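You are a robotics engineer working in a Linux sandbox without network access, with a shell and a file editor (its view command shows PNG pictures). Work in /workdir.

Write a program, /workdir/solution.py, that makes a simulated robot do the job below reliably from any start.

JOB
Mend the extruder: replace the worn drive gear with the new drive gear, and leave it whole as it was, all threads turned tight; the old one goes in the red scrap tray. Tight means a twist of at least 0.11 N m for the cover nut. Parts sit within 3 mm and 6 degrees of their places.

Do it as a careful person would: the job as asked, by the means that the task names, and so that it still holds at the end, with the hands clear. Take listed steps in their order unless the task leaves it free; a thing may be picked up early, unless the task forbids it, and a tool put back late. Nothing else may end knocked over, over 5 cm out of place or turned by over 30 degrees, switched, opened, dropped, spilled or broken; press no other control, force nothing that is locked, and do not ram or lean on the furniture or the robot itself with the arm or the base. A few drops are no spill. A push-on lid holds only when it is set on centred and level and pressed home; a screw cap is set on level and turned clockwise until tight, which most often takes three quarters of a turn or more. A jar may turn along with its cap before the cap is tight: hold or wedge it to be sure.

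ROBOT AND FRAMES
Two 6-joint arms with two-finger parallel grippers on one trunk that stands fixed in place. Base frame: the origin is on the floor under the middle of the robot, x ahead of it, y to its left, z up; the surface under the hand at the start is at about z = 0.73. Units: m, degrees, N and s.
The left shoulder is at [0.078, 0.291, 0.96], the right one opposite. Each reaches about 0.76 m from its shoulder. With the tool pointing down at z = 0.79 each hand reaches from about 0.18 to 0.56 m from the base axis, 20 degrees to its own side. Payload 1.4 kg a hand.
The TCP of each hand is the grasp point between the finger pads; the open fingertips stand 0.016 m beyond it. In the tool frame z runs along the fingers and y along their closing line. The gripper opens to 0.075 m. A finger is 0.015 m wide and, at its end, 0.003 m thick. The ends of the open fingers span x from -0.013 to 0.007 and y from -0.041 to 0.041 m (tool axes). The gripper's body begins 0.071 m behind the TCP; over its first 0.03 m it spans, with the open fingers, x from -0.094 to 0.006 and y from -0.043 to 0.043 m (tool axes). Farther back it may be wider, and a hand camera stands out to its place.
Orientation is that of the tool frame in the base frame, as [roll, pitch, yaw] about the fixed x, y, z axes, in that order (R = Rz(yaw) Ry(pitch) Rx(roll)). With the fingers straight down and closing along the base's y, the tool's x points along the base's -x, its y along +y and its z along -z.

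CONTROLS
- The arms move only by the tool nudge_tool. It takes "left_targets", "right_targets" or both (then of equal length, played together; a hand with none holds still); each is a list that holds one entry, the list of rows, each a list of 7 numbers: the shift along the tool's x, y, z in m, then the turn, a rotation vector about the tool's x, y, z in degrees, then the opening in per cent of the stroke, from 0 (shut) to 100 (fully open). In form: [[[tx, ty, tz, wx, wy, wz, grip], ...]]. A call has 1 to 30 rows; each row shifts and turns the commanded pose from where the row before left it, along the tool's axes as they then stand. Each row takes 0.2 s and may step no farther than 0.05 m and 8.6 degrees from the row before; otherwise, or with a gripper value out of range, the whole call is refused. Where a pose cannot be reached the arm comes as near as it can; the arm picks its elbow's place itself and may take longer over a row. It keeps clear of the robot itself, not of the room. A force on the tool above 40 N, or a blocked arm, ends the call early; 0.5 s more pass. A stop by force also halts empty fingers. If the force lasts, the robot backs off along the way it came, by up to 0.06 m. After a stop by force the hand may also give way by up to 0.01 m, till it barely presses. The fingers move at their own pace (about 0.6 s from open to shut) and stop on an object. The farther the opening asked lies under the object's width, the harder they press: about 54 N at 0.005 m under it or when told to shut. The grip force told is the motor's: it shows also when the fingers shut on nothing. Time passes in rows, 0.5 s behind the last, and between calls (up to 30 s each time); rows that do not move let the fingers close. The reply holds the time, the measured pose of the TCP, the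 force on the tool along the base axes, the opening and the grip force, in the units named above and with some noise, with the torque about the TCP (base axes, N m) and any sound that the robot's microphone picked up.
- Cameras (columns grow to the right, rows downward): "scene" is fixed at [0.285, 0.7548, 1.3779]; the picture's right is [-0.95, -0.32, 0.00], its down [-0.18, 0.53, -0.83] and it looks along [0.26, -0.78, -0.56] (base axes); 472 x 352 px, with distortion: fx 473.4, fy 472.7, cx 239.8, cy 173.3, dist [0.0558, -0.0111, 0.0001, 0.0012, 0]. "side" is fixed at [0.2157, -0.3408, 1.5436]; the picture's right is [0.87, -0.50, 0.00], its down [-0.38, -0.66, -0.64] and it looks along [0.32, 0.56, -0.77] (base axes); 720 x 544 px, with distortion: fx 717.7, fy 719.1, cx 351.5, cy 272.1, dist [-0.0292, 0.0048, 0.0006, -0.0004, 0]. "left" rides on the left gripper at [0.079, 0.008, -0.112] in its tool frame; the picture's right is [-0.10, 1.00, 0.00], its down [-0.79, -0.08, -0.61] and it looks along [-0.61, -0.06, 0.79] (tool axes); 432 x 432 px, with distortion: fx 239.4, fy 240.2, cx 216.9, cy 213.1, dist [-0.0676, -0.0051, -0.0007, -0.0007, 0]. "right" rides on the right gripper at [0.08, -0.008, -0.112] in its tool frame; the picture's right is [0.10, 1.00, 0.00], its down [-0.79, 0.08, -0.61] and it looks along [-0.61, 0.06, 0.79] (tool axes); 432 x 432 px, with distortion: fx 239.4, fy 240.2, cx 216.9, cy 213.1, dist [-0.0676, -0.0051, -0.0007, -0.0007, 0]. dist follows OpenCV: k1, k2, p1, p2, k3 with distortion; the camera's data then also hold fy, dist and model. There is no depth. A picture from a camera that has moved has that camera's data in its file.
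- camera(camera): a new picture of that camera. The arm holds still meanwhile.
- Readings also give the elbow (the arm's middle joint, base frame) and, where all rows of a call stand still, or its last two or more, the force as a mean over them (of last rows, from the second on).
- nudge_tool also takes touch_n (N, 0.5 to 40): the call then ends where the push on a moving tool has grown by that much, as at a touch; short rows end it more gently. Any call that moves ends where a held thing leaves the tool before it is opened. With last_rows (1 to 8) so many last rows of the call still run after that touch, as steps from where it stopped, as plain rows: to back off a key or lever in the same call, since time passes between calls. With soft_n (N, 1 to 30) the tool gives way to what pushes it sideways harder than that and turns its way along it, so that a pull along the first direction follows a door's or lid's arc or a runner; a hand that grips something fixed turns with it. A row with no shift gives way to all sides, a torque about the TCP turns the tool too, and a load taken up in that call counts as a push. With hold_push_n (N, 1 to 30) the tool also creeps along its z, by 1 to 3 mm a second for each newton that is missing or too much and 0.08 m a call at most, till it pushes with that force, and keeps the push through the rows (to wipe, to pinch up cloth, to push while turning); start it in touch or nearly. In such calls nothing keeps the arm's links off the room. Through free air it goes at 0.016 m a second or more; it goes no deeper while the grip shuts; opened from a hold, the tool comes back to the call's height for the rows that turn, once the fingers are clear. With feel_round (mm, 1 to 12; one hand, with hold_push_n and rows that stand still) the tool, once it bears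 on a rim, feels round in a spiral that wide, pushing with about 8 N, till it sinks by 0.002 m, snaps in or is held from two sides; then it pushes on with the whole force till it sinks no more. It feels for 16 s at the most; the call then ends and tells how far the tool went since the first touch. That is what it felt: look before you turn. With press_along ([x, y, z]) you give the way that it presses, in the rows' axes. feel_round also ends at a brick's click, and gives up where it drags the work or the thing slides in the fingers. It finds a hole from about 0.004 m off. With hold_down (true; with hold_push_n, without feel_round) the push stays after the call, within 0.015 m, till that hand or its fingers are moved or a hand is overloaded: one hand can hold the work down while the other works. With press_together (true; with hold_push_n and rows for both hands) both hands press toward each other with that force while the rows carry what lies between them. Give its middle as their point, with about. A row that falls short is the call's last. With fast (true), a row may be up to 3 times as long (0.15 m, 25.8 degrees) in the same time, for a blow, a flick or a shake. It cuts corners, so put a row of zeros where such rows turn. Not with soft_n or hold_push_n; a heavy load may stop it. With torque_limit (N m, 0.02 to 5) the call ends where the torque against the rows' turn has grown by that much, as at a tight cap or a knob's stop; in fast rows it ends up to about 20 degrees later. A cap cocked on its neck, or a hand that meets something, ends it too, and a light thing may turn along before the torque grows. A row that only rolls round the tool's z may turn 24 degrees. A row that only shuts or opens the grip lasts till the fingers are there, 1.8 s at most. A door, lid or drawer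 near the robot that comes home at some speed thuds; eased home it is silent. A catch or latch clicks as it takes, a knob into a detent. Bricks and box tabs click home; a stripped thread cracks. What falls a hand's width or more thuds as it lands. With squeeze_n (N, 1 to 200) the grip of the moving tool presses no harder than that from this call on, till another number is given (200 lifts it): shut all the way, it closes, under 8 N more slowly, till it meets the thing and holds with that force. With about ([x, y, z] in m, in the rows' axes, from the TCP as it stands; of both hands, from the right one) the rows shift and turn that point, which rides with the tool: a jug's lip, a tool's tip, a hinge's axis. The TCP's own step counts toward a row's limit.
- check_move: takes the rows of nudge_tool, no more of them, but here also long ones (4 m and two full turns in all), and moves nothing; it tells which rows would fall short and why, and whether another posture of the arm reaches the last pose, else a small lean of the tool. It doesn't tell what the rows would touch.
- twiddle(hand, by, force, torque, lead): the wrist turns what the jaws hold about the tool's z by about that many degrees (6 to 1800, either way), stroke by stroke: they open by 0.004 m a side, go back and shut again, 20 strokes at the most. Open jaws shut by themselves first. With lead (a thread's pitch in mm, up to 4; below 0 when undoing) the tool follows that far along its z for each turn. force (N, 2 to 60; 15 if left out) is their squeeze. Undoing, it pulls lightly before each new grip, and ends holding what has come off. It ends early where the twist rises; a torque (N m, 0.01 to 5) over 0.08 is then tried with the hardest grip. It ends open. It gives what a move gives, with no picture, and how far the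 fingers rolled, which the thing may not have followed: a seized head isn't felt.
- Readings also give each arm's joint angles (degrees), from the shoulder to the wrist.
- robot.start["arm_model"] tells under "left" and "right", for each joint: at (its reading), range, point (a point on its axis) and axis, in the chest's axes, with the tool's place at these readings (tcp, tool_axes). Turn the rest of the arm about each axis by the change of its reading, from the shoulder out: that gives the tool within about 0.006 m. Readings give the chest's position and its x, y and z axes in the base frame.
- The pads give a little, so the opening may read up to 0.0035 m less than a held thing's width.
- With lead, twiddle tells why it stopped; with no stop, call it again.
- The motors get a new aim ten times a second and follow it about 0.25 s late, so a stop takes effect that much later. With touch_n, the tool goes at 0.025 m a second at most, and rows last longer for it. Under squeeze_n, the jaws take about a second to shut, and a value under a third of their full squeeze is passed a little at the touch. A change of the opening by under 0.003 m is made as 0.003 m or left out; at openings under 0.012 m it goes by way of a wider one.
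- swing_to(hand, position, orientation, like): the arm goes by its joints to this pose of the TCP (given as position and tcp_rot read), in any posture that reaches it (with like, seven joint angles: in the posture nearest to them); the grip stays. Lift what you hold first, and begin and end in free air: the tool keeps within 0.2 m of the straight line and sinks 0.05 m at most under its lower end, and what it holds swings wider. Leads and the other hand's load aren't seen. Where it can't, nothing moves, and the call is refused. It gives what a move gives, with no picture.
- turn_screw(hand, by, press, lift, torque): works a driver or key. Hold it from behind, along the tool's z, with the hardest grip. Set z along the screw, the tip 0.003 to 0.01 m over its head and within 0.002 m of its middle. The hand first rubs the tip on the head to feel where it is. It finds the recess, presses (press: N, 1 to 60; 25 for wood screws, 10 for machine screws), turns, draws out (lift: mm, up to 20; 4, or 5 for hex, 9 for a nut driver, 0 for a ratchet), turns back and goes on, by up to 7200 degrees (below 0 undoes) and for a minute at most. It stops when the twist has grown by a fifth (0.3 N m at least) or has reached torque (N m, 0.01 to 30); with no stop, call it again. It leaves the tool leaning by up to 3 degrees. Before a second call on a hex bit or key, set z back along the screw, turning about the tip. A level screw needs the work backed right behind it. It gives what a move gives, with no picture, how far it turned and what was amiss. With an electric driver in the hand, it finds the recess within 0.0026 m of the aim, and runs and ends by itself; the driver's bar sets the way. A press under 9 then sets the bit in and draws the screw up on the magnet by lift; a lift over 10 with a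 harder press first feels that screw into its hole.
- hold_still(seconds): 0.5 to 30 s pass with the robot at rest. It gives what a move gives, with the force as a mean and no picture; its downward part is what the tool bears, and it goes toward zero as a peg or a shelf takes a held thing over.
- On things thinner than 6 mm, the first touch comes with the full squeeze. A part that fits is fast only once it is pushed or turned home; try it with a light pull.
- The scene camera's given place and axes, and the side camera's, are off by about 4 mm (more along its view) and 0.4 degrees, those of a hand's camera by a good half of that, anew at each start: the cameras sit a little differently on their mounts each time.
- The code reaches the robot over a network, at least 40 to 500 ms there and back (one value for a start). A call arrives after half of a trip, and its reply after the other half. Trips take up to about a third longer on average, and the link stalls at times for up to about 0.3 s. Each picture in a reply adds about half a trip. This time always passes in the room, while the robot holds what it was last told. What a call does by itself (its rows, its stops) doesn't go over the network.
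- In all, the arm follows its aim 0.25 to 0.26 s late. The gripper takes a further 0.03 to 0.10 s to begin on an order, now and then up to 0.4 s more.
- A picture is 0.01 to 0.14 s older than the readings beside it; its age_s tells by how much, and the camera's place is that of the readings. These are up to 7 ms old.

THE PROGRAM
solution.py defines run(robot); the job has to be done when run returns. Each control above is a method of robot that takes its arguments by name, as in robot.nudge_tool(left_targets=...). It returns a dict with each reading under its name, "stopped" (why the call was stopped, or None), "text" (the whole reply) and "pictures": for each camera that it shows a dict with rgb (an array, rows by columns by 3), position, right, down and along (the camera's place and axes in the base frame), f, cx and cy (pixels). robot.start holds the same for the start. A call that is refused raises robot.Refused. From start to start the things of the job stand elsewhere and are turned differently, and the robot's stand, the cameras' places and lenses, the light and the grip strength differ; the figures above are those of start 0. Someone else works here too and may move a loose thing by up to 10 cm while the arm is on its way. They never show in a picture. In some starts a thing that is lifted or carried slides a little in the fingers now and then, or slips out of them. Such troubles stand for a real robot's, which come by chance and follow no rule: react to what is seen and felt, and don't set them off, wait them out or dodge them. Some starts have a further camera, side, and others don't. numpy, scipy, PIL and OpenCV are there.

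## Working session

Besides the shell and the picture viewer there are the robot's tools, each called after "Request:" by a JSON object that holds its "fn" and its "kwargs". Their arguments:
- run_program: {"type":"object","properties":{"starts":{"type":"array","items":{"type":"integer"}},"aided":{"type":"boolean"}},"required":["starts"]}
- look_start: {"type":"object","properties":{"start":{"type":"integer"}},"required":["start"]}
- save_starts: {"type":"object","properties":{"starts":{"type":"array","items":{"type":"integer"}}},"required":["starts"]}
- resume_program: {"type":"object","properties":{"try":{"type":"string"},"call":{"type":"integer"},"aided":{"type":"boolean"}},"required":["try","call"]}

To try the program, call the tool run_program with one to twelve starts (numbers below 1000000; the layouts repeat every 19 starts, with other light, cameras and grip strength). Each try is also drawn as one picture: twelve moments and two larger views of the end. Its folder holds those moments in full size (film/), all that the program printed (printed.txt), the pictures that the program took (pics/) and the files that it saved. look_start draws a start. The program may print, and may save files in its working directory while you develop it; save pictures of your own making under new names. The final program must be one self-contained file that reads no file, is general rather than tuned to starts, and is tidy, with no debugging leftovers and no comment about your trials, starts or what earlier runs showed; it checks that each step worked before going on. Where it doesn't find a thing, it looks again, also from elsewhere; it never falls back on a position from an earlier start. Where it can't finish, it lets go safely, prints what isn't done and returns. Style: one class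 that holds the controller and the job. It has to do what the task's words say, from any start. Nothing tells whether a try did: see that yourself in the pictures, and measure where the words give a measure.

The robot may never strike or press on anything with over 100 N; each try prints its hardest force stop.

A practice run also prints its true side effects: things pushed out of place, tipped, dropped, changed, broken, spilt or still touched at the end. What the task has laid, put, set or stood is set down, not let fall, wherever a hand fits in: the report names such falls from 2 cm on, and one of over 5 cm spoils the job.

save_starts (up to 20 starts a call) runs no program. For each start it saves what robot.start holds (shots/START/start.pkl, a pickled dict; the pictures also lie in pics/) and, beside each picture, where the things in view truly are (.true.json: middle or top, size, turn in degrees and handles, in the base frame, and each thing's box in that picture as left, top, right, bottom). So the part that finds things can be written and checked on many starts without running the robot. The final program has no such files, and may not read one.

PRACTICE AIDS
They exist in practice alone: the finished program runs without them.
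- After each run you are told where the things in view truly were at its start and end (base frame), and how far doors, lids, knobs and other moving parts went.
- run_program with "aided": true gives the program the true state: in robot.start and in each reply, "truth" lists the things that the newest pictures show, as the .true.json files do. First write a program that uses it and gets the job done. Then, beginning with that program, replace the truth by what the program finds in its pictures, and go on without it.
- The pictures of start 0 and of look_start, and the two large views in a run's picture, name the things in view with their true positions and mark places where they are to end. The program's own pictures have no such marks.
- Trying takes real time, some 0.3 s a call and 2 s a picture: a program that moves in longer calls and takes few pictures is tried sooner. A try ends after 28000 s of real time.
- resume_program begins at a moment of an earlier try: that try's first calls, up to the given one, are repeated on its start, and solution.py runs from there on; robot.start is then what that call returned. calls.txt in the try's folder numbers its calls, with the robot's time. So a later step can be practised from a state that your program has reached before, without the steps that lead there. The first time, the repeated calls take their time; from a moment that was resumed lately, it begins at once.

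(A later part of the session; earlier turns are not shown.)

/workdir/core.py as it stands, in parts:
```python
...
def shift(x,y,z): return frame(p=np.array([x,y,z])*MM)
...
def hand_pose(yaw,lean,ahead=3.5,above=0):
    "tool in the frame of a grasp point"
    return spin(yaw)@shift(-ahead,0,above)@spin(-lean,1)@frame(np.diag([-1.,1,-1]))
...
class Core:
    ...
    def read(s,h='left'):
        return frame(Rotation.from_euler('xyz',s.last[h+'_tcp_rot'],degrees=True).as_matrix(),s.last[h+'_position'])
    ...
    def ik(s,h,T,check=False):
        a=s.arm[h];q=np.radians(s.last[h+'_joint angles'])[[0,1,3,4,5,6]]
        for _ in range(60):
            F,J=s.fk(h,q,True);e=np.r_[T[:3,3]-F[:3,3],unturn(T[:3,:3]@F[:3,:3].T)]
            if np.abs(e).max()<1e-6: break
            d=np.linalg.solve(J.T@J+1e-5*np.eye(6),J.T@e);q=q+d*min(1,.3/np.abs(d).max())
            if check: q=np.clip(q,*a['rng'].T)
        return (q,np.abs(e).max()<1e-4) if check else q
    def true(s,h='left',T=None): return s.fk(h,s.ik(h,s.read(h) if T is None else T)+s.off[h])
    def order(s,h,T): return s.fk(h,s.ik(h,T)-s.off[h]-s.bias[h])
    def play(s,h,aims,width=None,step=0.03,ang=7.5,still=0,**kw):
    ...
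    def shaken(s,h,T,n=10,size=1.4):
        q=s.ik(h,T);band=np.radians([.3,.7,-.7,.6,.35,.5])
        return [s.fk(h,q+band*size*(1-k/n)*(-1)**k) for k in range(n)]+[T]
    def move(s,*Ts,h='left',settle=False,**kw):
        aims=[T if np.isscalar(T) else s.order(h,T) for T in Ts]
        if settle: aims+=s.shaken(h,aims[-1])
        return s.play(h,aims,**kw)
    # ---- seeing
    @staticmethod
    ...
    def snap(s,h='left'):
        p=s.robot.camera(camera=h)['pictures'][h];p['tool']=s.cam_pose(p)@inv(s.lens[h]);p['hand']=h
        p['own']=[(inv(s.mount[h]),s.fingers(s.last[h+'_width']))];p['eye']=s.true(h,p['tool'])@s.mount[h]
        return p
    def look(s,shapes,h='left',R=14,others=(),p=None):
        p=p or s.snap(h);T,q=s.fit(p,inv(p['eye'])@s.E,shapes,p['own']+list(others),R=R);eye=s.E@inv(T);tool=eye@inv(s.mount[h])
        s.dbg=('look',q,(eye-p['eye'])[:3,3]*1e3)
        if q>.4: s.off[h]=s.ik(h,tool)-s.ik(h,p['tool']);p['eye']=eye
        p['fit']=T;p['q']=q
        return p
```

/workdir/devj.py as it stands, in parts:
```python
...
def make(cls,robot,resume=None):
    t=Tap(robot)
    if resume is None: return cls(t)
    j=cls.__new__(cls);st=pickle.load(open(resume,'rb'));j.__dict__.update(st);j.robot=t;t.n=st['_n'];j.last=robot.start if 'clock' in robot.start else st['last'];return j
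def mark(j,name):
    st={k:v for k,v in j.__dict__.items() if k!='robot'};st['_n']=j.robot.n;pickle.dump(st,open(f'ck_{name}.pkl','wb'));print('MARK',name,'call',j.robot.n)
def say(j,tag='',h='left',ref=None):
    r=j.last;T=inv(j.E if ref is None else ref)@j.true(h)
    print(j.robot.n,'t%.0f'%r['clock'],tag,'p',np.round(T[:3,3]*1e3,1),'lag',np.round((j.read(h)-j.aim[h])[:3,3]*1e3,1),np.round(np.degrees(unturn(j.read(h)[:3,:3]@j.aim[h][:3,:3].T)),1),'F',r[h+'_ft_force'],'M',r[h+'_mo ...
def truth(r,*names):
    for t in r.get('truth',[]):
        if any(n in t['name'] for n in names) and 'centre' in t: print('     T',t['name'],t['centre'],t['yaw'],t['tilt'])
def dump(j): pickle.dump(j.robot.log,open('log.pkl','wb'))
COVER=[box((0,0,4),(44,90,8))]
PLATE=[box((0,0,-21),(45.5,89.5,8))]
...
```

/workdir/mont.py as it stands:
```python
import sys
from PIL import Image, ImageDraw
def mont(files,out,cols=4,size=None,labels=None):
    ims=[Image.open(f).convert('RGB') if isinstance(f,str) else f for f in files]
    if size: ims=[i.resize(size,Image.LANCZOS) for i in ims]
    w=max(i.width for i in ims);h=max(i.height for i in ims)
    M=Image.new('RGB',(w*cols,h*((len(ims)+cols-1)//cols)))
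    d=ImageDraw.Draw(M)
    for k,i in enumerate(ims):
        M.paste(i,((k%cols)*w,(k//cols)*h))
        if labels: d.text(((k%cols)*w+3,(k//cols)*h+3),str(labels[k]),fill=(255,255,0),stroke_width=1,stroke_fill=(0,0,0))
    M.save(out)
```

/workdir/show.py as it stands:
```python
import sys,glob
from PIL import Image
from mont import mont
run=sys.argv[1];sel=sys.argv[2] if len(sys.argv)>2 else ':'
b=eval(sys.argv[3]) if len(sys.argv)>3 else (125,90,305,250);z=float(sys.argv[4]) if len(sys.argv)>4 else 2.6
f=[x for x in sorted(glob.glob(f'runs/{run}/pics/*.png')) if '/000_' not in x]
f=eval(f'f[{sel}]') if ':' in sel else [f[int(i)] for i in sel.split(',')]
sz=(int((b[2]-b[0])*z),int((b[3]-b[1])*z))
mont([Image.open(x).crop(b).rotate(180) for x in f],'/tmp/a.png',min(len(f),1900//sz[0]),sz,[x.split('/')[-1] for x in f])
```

View /workdir/start0/pics/000_side.png

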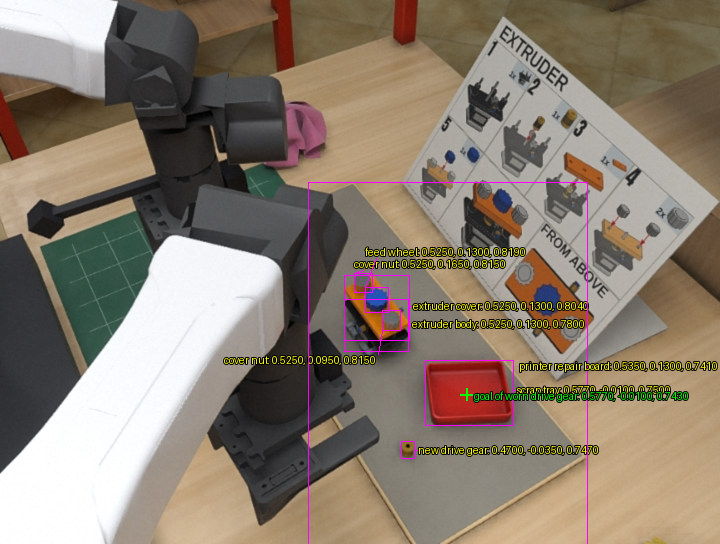

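```bash
cd /workdir && ls runs/009_start0 runs/009_start0/pics && cat runs/009_start0/printed.txt | cut -c1-330 && python3 -c "
import json
d=json.load(open('shots/0/pics/000_side.true.json'))
print(json.dumps(d)[:5000])"
```

```text
runs/009_start0:
calls.txt
ck_atnut2.pkl
ck_coverup.pkl
ck_nutup.pkl
ck_overcover.pkl
film
film.png
log.pkl
pics
printed.txt
solution.py

runs/009_start0/pics:
197_left.json
197_left.png
199_left.json
199_left.png
202_left.json
202_left.png
207_left.json
207_left.png
210_left.json
210_left.png
212_left.json
212_left.png
233_left.json
233_left.png
236_left.json
236_left.png
238_left.json
238_left.png
245_left.json
245_left.png
248_left.json
248_left.png
251_left.json
251_left.png
253_left.json
253_left.png
255_left.json
255_left.png
258_left.json
258_left.png
261_left.json
261_left.png
MARK nutup call 163
165 t287 down p [-4.5  2.3 24.1] lag [-1.1  1.1  8.4] [ 0.6 -0.3  0.3] F [0.5, -0.1, 1.7] M [-0.04, 0.04, -0.02] w 0.0215 20.5  
     T extruder cover [0.525, 0.13, 0.804] -89.0 0
     T cover nut [0.497, 0.312, 0.746] -102.0 0
     T cover nut [0.525, 0.095, 0.815] -89.0 0
('look', np.float64(0.9045454545454545), array([-0.44, -0.64, -0.64]))
('look', np.float64(0.8097560975609757), array([-0.98, -0.19, -0.08]))
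172 t299 at p [-1.7  4.4 29.9] lag [-1.4  0.8  3.3] [ 0.7 -0.3  0.1] F [-1.4, -0.4, -0.2] M [-0.02, -0.02, 0.02] w 0.0335 0.1  
MARK atnut2 call 172
173 t304 stroke 120 p [-2.3  3.4 33. ] lag [-1.4 -0.2  5.7] [ 0.6 -0.8  0.4] F [-0.2, 0.8, -1.0] M [0.03, -0.05, 0.01] w 0.0322 0.0  
177 t320 stroke 600 p [-2.9  3.7 33.5] lag [-1.9  0.1  4.9] [ 0.5 -0.8  0.3] F [0.0, -0.5, -1.8] M [0.02, -0.03, 0.04] w 0.0322 0.0  
181 t337 stroke 1080 p [-3.   3.7 34.1] lag [-2.3  0.2  4.2] [ 0.8 -0.3  0.3] F [1.2, 0.2, 0.3] M [0.03, 0.0, 0.07] w 0.0324 0.0  
185 t353 stroke 1560 p [-2.9  4.4 36.4] lag [-1.9  0.8  5.2] [ 0.6 -0.6  0.1] F [-1.4, 0.8, -0.1] M [0.02, -0.02, 0.02] w 0.0325 0.1  
189 t366 pull 1920 p [-1.1 -1.7 36.5] lag [ 0.6 -2.6 -2.8] [-0.2 -0.7  0.3] F [-1.1, 0.1, -3.1] M [-0.11, -0.11, 0.01] w 0.0214 35.7  
     T cover nut [0.497, 0.312, 0.746] -102.0 0
     T cover nut [0.525, 0.093, 0.819] -109.0 2
192 t375 pull 2040 p [ 0.6 -0.7 38.5] lag [ 0.7  1.4 -3.3] [ 0.5 -0.6  0.2] F [1.9, -0.2, -1.2] M [-0.06, -0.02, 0.01] w 0.0216 32.7  
     T cover nut [0.497, 0.312, 0.746] -102.0 0
     T cover nut [0.523, 0.094, 0.82] 11.0 2
STOP stopped in row 6 (left hand): the held thing left the tool; the commanded pose is now the measured one []
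198 t395 down p [-3.6 -0.4 16.8] lag [-0.3 -1.5  0.8] [-0.1 -0.   0. ] F [-0.9, -0.1, 0.8] M [-0.01, 0.01, 0.03] w 0.0185 0.0  
     T extruder cover [0.525, 0.164, 0.804] -89.0 36
     T cover nut [0.497, 0.312, 0.746] -102.0 0
     T cover nut [0.525, 0.144, 0.837] 8.0 36
('look', np.float64(0.553763440860215), array([-6.19, 37.25, -8.41]))
('look', np.float64(0.812206572769953), array([  1.11, -12.12,   2.65]))
('look', np.float64(0.9085365853658537), array([-0.24, -1.21,  2.97]))
MARK overcover call 207
('look', np.float64(0.8597560975609756), array([ 0.9 , -0.09, -0.06]))
209 t416 at p [ 1.2  2.  17.2] lag [ 0.6 -1.6  2.4] [-0.2  0.   0.1] F [-1.0, -0.1, -0.3] M [0.01, 0.03, 0.0] w 0.0565 0.1  
210 t418 shut p [ 0.8  2.9 15.2] lag [ 0.8 -0.6  0.3] [-0.1  0.3  0.2] F [3.7, -1.3, 1.2] M [0.01, 0.03, 0.03] w 0.0434 35.8  
212 t425 up p [-3.5  6.4 23.8] lag [-3.3  2.8 -7.2] [1.  1.  0.1] F [-0.2, 0.9, -3.1] M [0.05, 0.02, -0.02] w 0.0434 36.0  
214 t433 up p [-6.5  6.  33.4] lag [ -6.1   2.4 -13.6] [1.3 2.  0.2] F [-1.7, 0.4, -4.5] M [0.04, 0.0, 0.0] w 0.0434 36.0  
MARK coverup call 214
{"time_s": 0.0, "things": [{"name": "new drive gear", "centre": [0.47, -0.035, 0.747], "size": [0.015, 0.015, 0.016], "yaw": -105.0, "tilt": 0, "foot_top_z": [0.739, 0.755], "box": [401, 441, 414, 458]}, {"name": "extruder cover", "centre": [0.525, 0.13, 0.804], "size": [0.09, 0.044, 0.008], "yaw": -90.0, "tilt": 0, "foot_top_z": [0.8, 0.808], "box": [344, 275, 409, 340]}, {"name": "cover nut", "centre": [0.525, 0.165, 0.815], "size": [0.023, 0.023, 0.014], "yaw": -90.0, "tilt": 0, "foot_top_z": [0.808, 0.822], "box": [354, 273, 372, 292]}, {"name": "cover nut", "centre": [0.525, 0.095, 0.815], "size": [0.023, 0.023, 0.014], "yaw": -90.0, "tilt": 0, "foot_top_z": [0.808, 0.822], "box":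 [382, 310, 400, 330]}, {"name": "feed wheel", "centre": [0.525, 0.13, 0.819], "size": [0.03, 0.03, 0.013], "yaw": -90.0, "tilt": 0, "foot_top_z": [0.812, 0.825], "box": [365, 287, 388, 312]}, {"name": "red scrap tray", "top": [0.577, -0.01, 0.743], "size": [0.09, 0.07], "yaw": 153.0}, {"name": "extruder body", "centre": [0.525, 0.13, 0.78], "size": [0.09, 0.066, 0.083], "yaw": -90.0, "tilt": 0, "foot_top_z": [0.739, 0.822], "box": [344, 299, 408, 351]}, {"name": "printer repair board", "centre": [0.535, 0.13, 0.741], "size": [0.56, 0.24, 0.023], "yaw": -90.0, "tilt": 0, "foot_top_z": [0.73, 0.753], "box": [308, 182, 587, 556]}, {"name": "scrap tray", "centre": [0.577, -0.01, 0.75], "size": [0.1, 0.08, 0.022], "yaw": 153.0, "tilt": 0, "foot_top_z": [0.739, 0.761], "box": [425, 360, 513, 425]}]}
```

```bash
cd /workdir && cat > solution.py <<'EOF'
import sys; sys.path.insert(0,'/workdir')
from devj import *
def run(robot):
    j=make(Core,robot,'/workdir/runs/009_start0/ck_atnut2.pkl')
    def park(S,yaw,h,w):
        G=S@shift(0,0,h)@hand_pose(yaw,20)
        j.move(shift(0,0,25)@j.true(),shift(0,0,110)@G,shift(0,0,12)@G)
        j.move(shift(0,0,-5)@G,step=.004,settle=True);say(j,'down',ref=S)
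        j.move(j.true(),w,shift(0,0,30)@G);j.snap();truth(j.robot.log[-1][3],'nut','cover')
        j.move(shift(0,0,110)@G)
    N=j.E@shift(0,-35,0)
    g=lambda yaw,dz=0:N@shift(0,0,27+dz)@hand_pose(yaw,20)
    done=0;sw=120
    for k in range(21):
        h=min(done/360,6)-3
        Ts=[18]+[g(-80+sw*t,h+sw*t/360) for t in np.linspace(0,1,7)[1:]];done+=sw;h=min(done/360,6)-3
        j.move(*Ts,32,*[g(-80+sw*t,h) for t in np.linspace(1,0,7)[1:]],fast=True,ang=24,squeeze_n=200)
        if k%4==0 or k>15: say(j,'stroke %d'%done,ref=N)
        if k>15: j.snap()
        if k%4==0 or k>15: truth(j.robot.log[-1][3],'nut')
    mark(j,'freeB')
    dump(j)
EOF
```

```text
(no output)
```

Request:
{"fn": "resume_program", "kwargs": {"try": "009_start0", "call": 172, "aided": true}}

```text
start 0: the program ran to its end; ended at 391 s after 26 calls; force stops 0; side effects: none; picture: runs/010_start0/film.png
truly, at the start (base frame, m): new drive gear middle [0.47, -0.035, 0.747], turned -105.0 degrees; extruder cover middle [0.525, 0.13, 0.804], turned -90.0 degrees; cover nut middle [0.525, 0.165, 0.815], turned -90.0 degrees; cover nut middle [0.525, 0.095, 0.815], turned -90.0 degrees; feed wheel middle [0.525, 0.13, 0.819], turned -90.0 degrees; red scrap tray top [0.577, -0.01, 0.743], turned 153.0 degrees; extruder body middle [0.525, 0.13, 0.78], turned -90.0 degrees; printer repair board middle [0.535, 0.13, 0.741], turned -90.0 degrees; scrap tray middle [0.577, -0.01, 0.75], turned 153.0 degrees
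truly, at the end (base frame, m): new drive gear middle [0.47, -0.035, 0.747], turned -105.0 degrees; extruder cover middle [0.524, 0.13, 0.804], turned -90.0 degrees; cover nut middle [0.497, 0.312, 0.746], turned -102.0 degrees; cover nut middle [0.524, 0.095, 0.82], turned 100.0 degrees; feed wheel middle [0.498, 0.26, 0.745], turned -55.0 degrees; red scrap tray top [0.577, -0.01, 0.743], turned 153.0 degrees; extruder body middle [0.525, 0.13, 0.78], turned -90.0 degrees; printer repair board middle [0.535, 0.13, 0.741], turned -90.0 degrees; scrap tray middle [0.577, -0.01, 0.75], turned 153.0 degrees; extruder leaflet middle [0.806, 0.156, 0.863], turned -94.0 degrees; yellow bench cloth middle [0.606, -0.333, 0.749], its own corners [[0.542, -0.266, 0.739], [0.591, -0.337, 0.73], [0.579, -0.379, 0.742], [0.66, -0.262, 0.731]], 25% lying open
173 t304 stroke 120 p [-2.4  3.2 28.4] lag [-1.7 -0.3  4.2] [ 0.8 -0.3  0. ] F [-4.9, 1.0, -0.2] M [-0.02, -0.04, 0.03] w 0.0322 0.1  
     T cover nut [0.497, 0.312, 0.746] -102.0 0
     T cover nut [0.525, 0.095, 0.816] 29.0 0
177 t321 stroke 600 p [-3.4  4.3 29.1] lag [-2.5  0.7  3.5] [ 1.  -0.5  0.4] F [-5.6, 0.6, 0.0] M [-0.01, -0.07, 0.04] w 0.0323 0.1  
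     T cover nut [0.497, 0.312, 0.746] -102.0 0
     T cover nut [0.525, 0.095, 0.817] 113.0 0
181 t338 stroke 1080 p [-4.3  4.3 30.1] lag [-3.4  0.6  3.2] [ 0.9 -0.5  0.2] F [-4.2, 1.5, -0.5] M [0.02, -0.05, 0.06] w 0.0322 0.1  
     T cover nut [0.497, 0.312, 0.746] -102.0 0
     T cover nut [0.525, 0.095, 0.818] -164.0 0
185 t354 stroke 1560 p [-5.4  4.5 32.5] lag [-4.1  0.7  4.3] [ 0.7 -0.7  0.4] F [-4.3, 1.4, -0.7] M [0.03, -0.02, 0.01] w 0.0323 0.1  
     T cover nut [0.497, 0.312, 0.746] -102.0 0
     T cover nut [0.525, 0.095, 0.819] -79.0 0
189 t372 stroke 2040 p [-4.3  4.4 34.6] lag [-3.3  0.7  5. ] [ 0.6 -0.5  0.2] F [3.8, -1.1, 0.7] M [0.02, 0.03, 0.01] w 0.0322 0.0  
     T cover nut [0.497, 0.312, 0.746] -102.0 0
     T cover nut [0.525, 0.095, 0.82] 11.0 0
191 t376 stroke 2160 p [-5.8  3.3 33.6] lag [-4.7 -0.4  3.7] [ 0.9 -0.5  0.2] F [-5.2, 2.4, -0.1] M [-0.03, 0.0, 0.05] w 0.0316 0.1  
     T cover nut [0.497, 0.312, 0.746] -102.0 0
     T cover nut [0.525, 0.095, 0.82] 119.0 0
193 t381 stroke 2280 p [-5.1  4.9 34.1] lag [-4.   1.2  4.3] [ 0.7 -0.5  0.2] F [-4.7, 1.0, 1.0] M [-0.02, 0.0, 0.02] w 0.0322 0.1  
     T cover nut [0.497, 0.312, 0.746] -102.0 0
     T cover nut [0.525, 0.095, 0.82] -129.0 0
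195 t386 stroke 2400 p [-4.5  4.3 34.5] lag [-3.4  0.6  4.6] [ 0.7 -0.7  0.2] F [-4.4, 2.2, -0.1] M [0.03, -0.04, 0.05] w 0.0323 0.1  
     T cover nut [0.497, 0.312, 0.746] -102.0 0
     T cover nut [0.525, 0.095, 0.82] -13.0 0
197 t390 stroke 2520 p [-4.8  4.4 35. ] lag [-3.6  0.7  5.1] [ 0.5 -0.8  0.3] F [3.0, -1.5, -0.3] M [0.03, 0.06, 0.03] w 0.0325 0.0  
     T cover nut [0.497, 0.312, 0.746] -102.0 0
     T cover nut [0.524, 0.095, 0.82] 100.0 0
MARK freeB call 198
```

```bash
cd /workdir && cat > solution.py <<'EOF'
import sys; sys.path.insert(0,'/workdir')
from devj import *
def run(robot):
    j=make(Core,robot,'/workdir/runs/010_start0/ck_freeB.pkl')
    def park(S,yaw,h,w):
        G=S@shift(0,0,h)@hand_pose(yaw,20)
        j.move(shift(0,0,25)@j.true(),shift(0,0,110)@G,shift(0,0,12)@G)
        j.move(shift(0,0,-5)@G,step=.004,settle=True);say(j,'down',ref=S)
        j.move(j.true(),w,shift(0,0,30)@G);j.snap();truth(j.robot.log[-1][3],'nut','cover')
        j.move(shift(0,0,110)@G)
    N=j.E@shift(0,-35,0)
    g=lambda yaw,dz=0:N@shift(0,0,27+dz)@hand_pose(yaw,20)
    j.move(g(-80,5),settle=True);j.look(COVER);print(j.dbg)
    j.move(g(-80,5),settle=True);say(j,'at',ref=N)
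    j.move(18);say(j,'shut',ref=N);j.snap()
    j.move(g(-80,25),step=.004);say(j,'up',ref=N);j.snap();truth(j.robot.log[-1][3],'nut','cover')
    park(j.E@shift(-30,230,-61),-20,21,36)
    for yaw in (0,-45,-90): j.move(j.E@shift(0,0,45)@hand_pose(yaw,20),width=75,settle=True);j.look(COVER);print(j.dbg)
    mark(j,'overcover')
    G=j.E@shift(0,0,15)@hand_pose(-90,20)
    j.move(G,width=56,settle=True);j.look(COVER);print(j.dbg);say(j,'at')
    j.move(G,settle=True);say(j,'at')
    j.move(40);say(j,'shut')
    j.move(shift(0,0,16)@G,step=.003,settle=True);j.snap();say(j,'up');truth(j.last,'extr')
    j.move(shift(0,0,32)@G,step=.003,settle=True);j.snap();say(j,'up');truth(j.last,'extr')
    mark(j,'coverup')
    dump(j)
EOF
```

```text
(no output)
```

Request:
{"fn": "resume_program", "kwargs": {"try": "010_start0", "call": 198, "aided": true}}

```text
start 0: the program ran to its end; ended at 455 s after 26 calls; force stops 0; side effects: ex cover is still touched; picture: runs/011_start0/film.png
truly, at the start (base frame, m): new drive gear middle [0.47, -0.035, 0.747], turned -105.0 degrees; extruder cover middle [0.525, 0.13, 0.804], turned -90.0 degrees; cover nut middle [0.525, 0.165, 0.815], turned -90.0 degrees; cover nut middle [0.525, 0.095, 0.815], turned -90.0 degrees; feed wheel middle [0.525, 0.13, 0.819], turned -90.0 degrees; red scrap tray top [0.577, -0.01, 0.743], turned 153.0 degrees; extruder body middle [0.525, 0.13, 0.78], turned -90.0 degrees; printer repair board middle [0.535, 0.13, 0.741], turned -90.0 degrees; scrap tray middle [0.577, -0.01, 0.75], turned 153.0 degrees
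truly, at the end (base frame, m): new drive gear middle [0.47, -0.035, 0.747], turned -105.0 degrees; extruder cover middle [0.519, 0.13, 0.835], turned -90.0 degrees; cover nut middle [0.497, 0.312, 0.746], turned -102.0 degrees; cover nut middle [0.493, 0.363, 0.746], turned 159.0 degrees; feed wheel middle [0.498, 0.26, 0.745], turned -55.0 degrees; worn drive gear middle [0.524, 0.13, 0.791], turned -94.0 degrees; red scrap tray top [0.577, -0.01, 0.743], turned 153.0 degrees; extruder body middle [0.525, 0.13, 0.78], turned -90.0 degrees; printer repair board middle [0.535, 0.13, 0.741], turned -90.0 degrees; scrap tray middle [0.577, -0.01, 0.75], turned 153.0 degrees; extruder leaflet middle [0.806, 0.156, 0.863], turned -94.0 degrees; yellow bench cloth middle [0.606, -0.333, 0.749], its own corners [[0.542, -0.266, 0.739], [0.591, -0.337, 0.73], [0.579, -0.379, 0.742], [0.66, -0.262, 0.731]], 25% lying open; pink screen cloth middle [0.605, 0.563, 0.751], its own corners [[0.566, 0.651, 0.732], [0.589, 0.56, 0.731], [0.641, 0.497, 0.731], [0.622, 0.595, 0.78]], 20% lying open
('look', np.float64(0.8782051282051282), array([ 0.17,  0.7 , -0.14]))
201 t398 at p [-5.3  5.5 33.5] lag [-4.3  1.8  1.7] [ 0.8 -0.1  0.2] F [-1.6, 0.4, -0.1] M [0.02, -0.01, -0.01] w 0.0325 0.1  
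202 t400 shut p [-1.4  5.2 34.1] lag [-0.4  1.6  2.1] [ 0.8 -1.   0.3] F [0.6, 0.7, 0.4] M [0.05, -0.05, 0.0] w 0.0218 32.7  
204 t403 up p [-4.3  6.5 49.6] lag [-3.5  2.9 -2.3] [1.3 0.1 0.3] F [-1.2, 0.4, -1.0] M [0.0, -0.02, -0.02] w 0.0218 32.9  
     T extruder cover [0.524, 0.13, 0.804] -90.0 0
     T cover nut [0.497, 0.312, 0.746] -102.0 0
     T cover nut [0.521, 0.096, 0.837] 99.0 2
207 t412 down p [-8.8  3.  20.3] lag [-5.3  1.8  4.5] [0.6 0.1 0.2] F [0.4, -0.5, 0.9] M [0.02, 0.02, 0.0] w 0.0218 32.5  
     T extruder cover [0.524, 0.13, 0.804] -90.0 0
     T cover nut [0.497, 0.312, 0.746] -102.0 0
     T cover nut [0.493, 0.363, 0.746] 159.0 0
('look', np.float64(1.0), array([ 3.35, -0.57,  3.26]))
('look', np.float64(0.9530516431924883), array([-0.61, -1.24,  0.22]))
('look', np.float64(0.9634146341463414), array([ 0.07,  1.27, -1.49]))
MARK overcover call 216
('look', np.float64(0.9390243902439024), array([-0.33,  0.51, -0.16]))
218 t434 at p [-3.7  5.4 17.9] lag [-3.5  1.4  3.2] [ 0.6 -0.1  0.2] F [0.6, 0.1, 0.6] M [0.01, 0.02, 0.01] w 0.0558 0.1  
219 t438 at p [-3.4  5.1 18.2] lag [-3.2  1.6  3.3] [ 0.6 -0.2  0. ] F [-3.7, 1.2, 0.0] M [-0.02, -0.06, 0.01] w 0.0558 0.1  
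220 t440 shut p [-0.5  3.8 18.6] lag [-0.3  0.3  3.6] [ 0.6 -0.9  0.1] F [1.2, 0.1, 0.6] M [0.0, -0.03, -0.02] w 0.0433 32.5  
222 t447 up p [-1.   4.4 35.2] lag [-0.9  0.9  4.2] [ 0.6 -0.8  0. ] F [-0.3, 0.3, -0.2] M [-0.02, 0.01, 0.01] w 0.0433 32.2  
     T extruder cover [0.524, 0.13, 0.822] -90.0 2
     T extruder body [0.525, 0.13, 0.78] -90.0 0
     T extruder leaflet [0.806, 0.156, 0.863] -94.0 0
224 t454 up p [-4.6  4.5 48.9] lag [-4.5  0.9  2. ] [ 0.8  0.  -0. ] F [0.8, -0.4, -0.2] M [0.02, -0.03, 0.05] w 0.0433 32.0  
     T extruder cover [0.519, 0.13, 0.835] -90.0 1
     T extruder body [0.525, 0.13, 0.78] -90.0 0
     T extruder leaflet [0.806, 0.156, 0.863] -94.0 0
MARK coverup call 224
```

```bash
cd /workdir && ls runs/011_start0/pics | grep png | tr '\n' ' ' && python3 show.py 011_start0 '0,1,2,6,7,8,9' '(66,60,366,300)' 1.55
```

```text
245_left.png 247_left.png 251_left.png 253_left.png 257_left.png 261_left.png 263_left.png 265_left.png 267_left.png 272_left.png 274_left.png 
```

View /tmp/a.png

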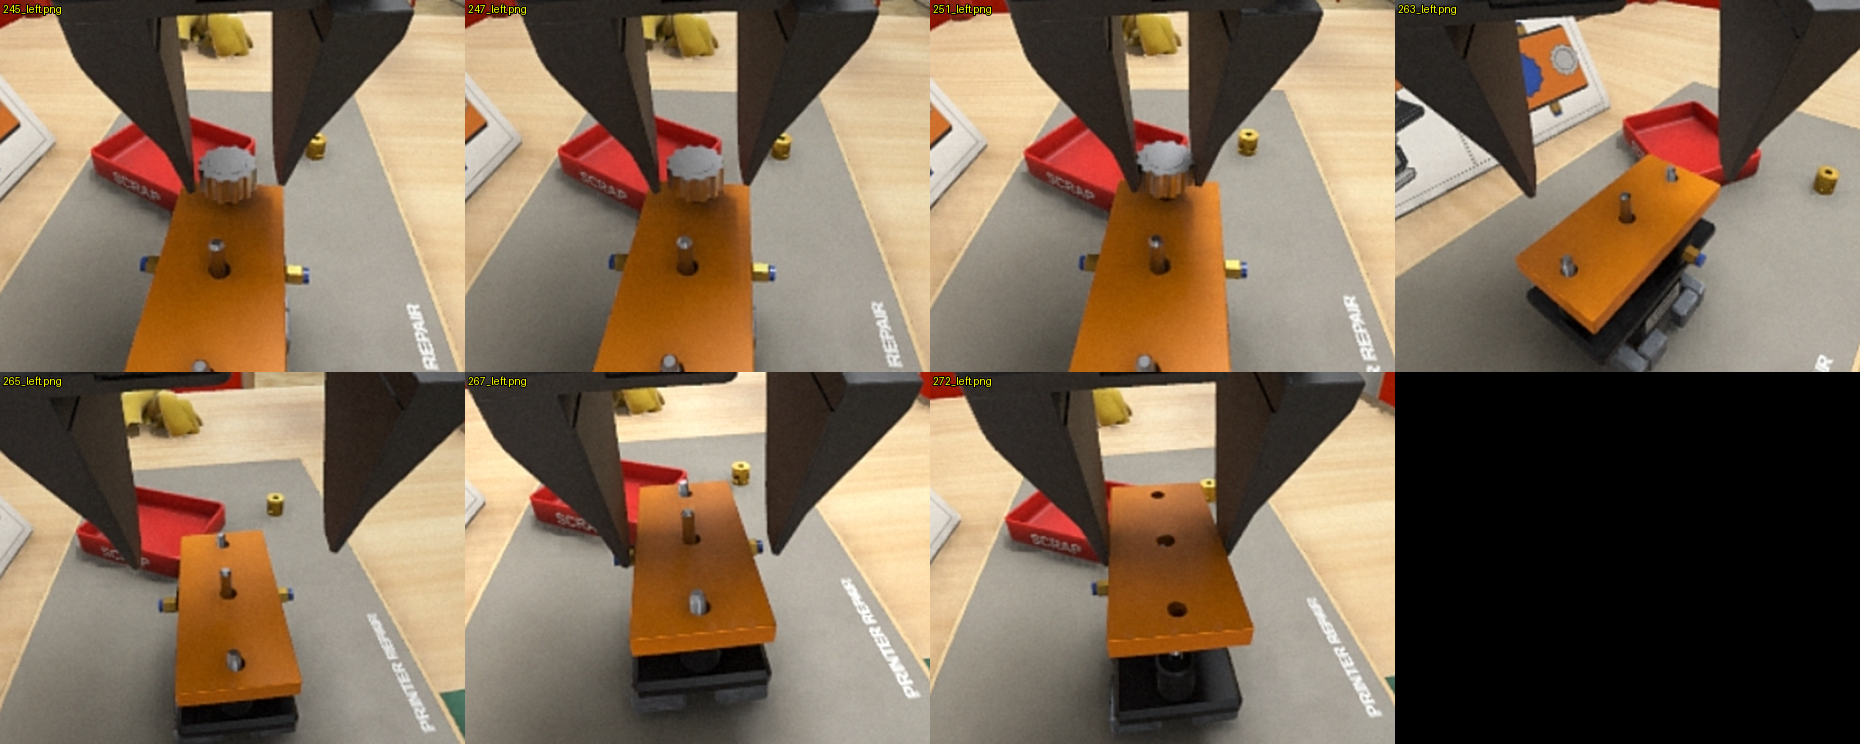

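```bash
cd /workdir && python3 - <<'EOF'
import re
s=open('core.py').read()
s=s.replace("""    def move(s,*Ts,h='left',settle=False,**kw):
        aims=[T if np.isscalar(T) else s.order(h,T) for T in Ts]
        if settle: aims+=s.shaken(h,aims[-1])
        return s.play(h,aims,**kw)
""","""    def move(s,*Ts,h='left',settle=False,learn=True,**kw):
        aims=[T if np.isscalar(T) else s.order(h,T) for T in Ts]
        if settle: aims+=s.shaken(h,aims[-1])
        ok=s.play(h,aims,**kw)
        if ok and settle and learn: s.bias[h]=s.ik(h,s.read(h))-s.ik(h,s.aim[h])
        return ok
""")
open('core.py','w').write(s)
EOF
cat > solution.py <<'EOF'
import sys; sys.path.insert(0,'/workdir')
from devj import *
def run(robot):
    j=make(Core,robot,'/workdir/runs/011_start0/ck_coverup.pkl')
    S=j.E@shift(45,160,-61);G=S@shift(0,0,18.6)@hand_pose(0,20)
    j.move(shift(0,0,10)@j.true(),shift(0,0,110)@G);j.move(shift(0,0,15)@G,settle=True);say(j,'over',ref=S)
    j.move(shift(0,0,-3)@G,step=.004,settle=True,learn=False);say(j,'down',ref=S)
    j.move(j.true(),58,shift(0,0,30)@G);j.snap();truth(j.robot.log[-1][3],'nut','cover')
    j.move(shift(0,0,120)@G)
    for yaw,z,lean in ((0,45,20),(-45,45,20),(-90,45,20),(-45,38,30),(0,38,35),(45,38,20)):
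        j.move(j.E@shift(0,0,z)@hand_pose(yaw,lean),width=75,settle=True);j.look(PLATE);print(j.dbg);say(j)
    truth(j.last,'gear','extruder')
    mark(j,'open')
    dump(j)
EOF
```

```text
(no output)
```

Request:
{"fn": "resume_program", "kwargs": {"try": "011_start0", "call": 224, "aided": true}}

```text
start 0: the program ran to its end; ended at 502 s after 18 calls; force stops 0; side effects: none; picture: runs/012_start0/film.png
truly, at the start (base frame, m): new drive gear middle [0.47, -0.035, 0.747], turned -105.0 degrees; extruder cover middle [0.525, 0.13, 0.804], turned -90.0 degrees; cover nut middle [0.525, 0.165, 0.815], turned -90.0 degrees; cover nut middle [0.525, 0.095, 0.815], turned -90.0 degrees; feed wheel middle [0.525, 0.13, 0.819], turned -90.0 degrees; red scrap tray top [0.577, -0.01, 0.743], turned 153.0 degrees; extruder body middle [0.525, 0.13, 0.78], turned -90.0 degrees; printer repair board middle [0.535, 0.13, 0.741], turned -90.0 degrees; scrap tray middle [0.577, -0.01, 0.75], turned 153.0 degrees
truly, at the end (base frame, m): new drive gear middle [0.47, -0.035, 0.747], turned -105.0 degrees; extruder cover middle [0.572, 0.291, 0.743], turned 0.0 degrees; cover nut middle [0.497, 0.312, 0.746], turned -102.0 degrees; cover nut middle [0.496, 0.361, 0.746], turned 158.0 degrees; feed wheel middle [0.498, 0.26, 0.745], turned -55.0 degrees; worn drive gear middle [0.524, 0.13, 0.791], turned -94.0 degrees; red scrap tray top [0.577, -0.01, 0.743], turned 153.0 degrees; extruder body middle [0.525, 0.13, 0.78], turned -90.0 degrees; printer repair board middle [0.535, 0.13, 0.741], turned -90.0 degrees; scrap tray middle [0.577, -0.01, 0.75], turned 153.0 degrees; extruder leaflet middle [0.806, 0.156, 0.863], turned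 -94.0 degrees; yellow bench cloth middle [0.606, -0.333, 0.749], its own corners [[0.542, -0.266, 0.739], [0.591, -0.337, 0.73], [0.579, -0.379, 0.742], [0.66, -0.262, 0.731]], 25% lying open
226 t462 over p [-9.3  1.3 36.3] lag [-5.6  1.2  2.7] [0.5 0.2 0.1] F [0.4, -0.1, 0.1] M [-0.04, -0.01, 0.01] w 0.0433 32.0  
227 t468 down p [-2.3  0.6 18.6] lag [-4.2  1.8  5.9] [ 0.7 -0.1  0.2] F [0.3, 0.1, 1.4] M [0.0, 0.0, 0.01] w 0.0433 32.9  
     T extruder cover [0.572, 0.291, 0.743] 0.0 0
     T cover nut [0.497, 0.312, 0.746] -102.0 0
     T cover nut [0.496, 0.361, 0.746] 158.0 0
('look', np.float64(0.6793478260869565), array([-2.07,  0.84,  0.67]))
232 t477  p [-3.6 -2.9 48.3] lag [-3.7  0.2  3.7] [ 0.6 -0.3  0.2] F [-0.8, 0.8, -1.0] M [0.01, 0.01, -0.01] w 0.075 0.0  
('look', np.float64(0.6047619047619047), array([11.33,  6.71, -1.63]))
234 t482  p [ 2.1  5.4 41.9] lag [-4.7  1.   2.1] [ 0.9 -0.   0.4] F [0.4, -0.2, 0.0] M [0.01, -0.01, -0.01] w 0.075 0.0  
('look', np.float64(0.6728395061728395), array([-6.43,  4.21, -8.15]))
236 t487  p [-3.7  4.6 40.4] lag [-4.5  1.   2. ] [0.7 0.  0.4] F [-1.1, 0.7, 2.0] M [-0.03, -0.01, -0.01] w 0.075 0.1  
('look', np.float64(0.5095238095238095), array([ 5.63, -5.16,  9.69]))
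238 t492  p [ 4.4 -0.7 44.9] lag [-4.2  0.6  2.6] [ 0.8 -0.   0.2] F [-0.2, 0.0, 0.5] M [0.01, 0.01, -0.05] w 0.075 0.0  
('look', np.float64(0.5), array([-3.05, -4.23,  2.17]))
240 t497  p [-6.3 -2.4 41.7] lag [-4.8  0.1  2.9] [ 0.7 -0.1  0.2] F [-0.2, 0.2, 0.5] M [0.04, -0.02, 0.02] w 0.075 0.1  
('look', np.float64(0.48095238095238096), array([-0.11,  2.26, -0.51]))
242 t502  p [-3.3 -2.2 34.6] lag [-5.3 -0.   2.3] [0.9 0.1 0.1] F [-0.8, 0.3, 0.7] M [0.03, -0.01, -0.02] w 0.075 0.1  
     T new drive gear [0.47, -0.035, 0.747] -105.0 0
     T extruder cover [0.572, 0.291, 0.743] 0.0 0
     T worn drive gear [0.524, 0.13, 0.791] -94.0 0
     T extruder body [0.525, 0.13, 0.78] -90.0 0
     T extruder leaflet [0.806, 0.156, 0.863] -94.0 0
MARK open call 242
```

```bash
cd /workdir && python3 show.py 012_start0 '1:' '(116,100,316,280)' 3.1
```

```text
(no output)
```

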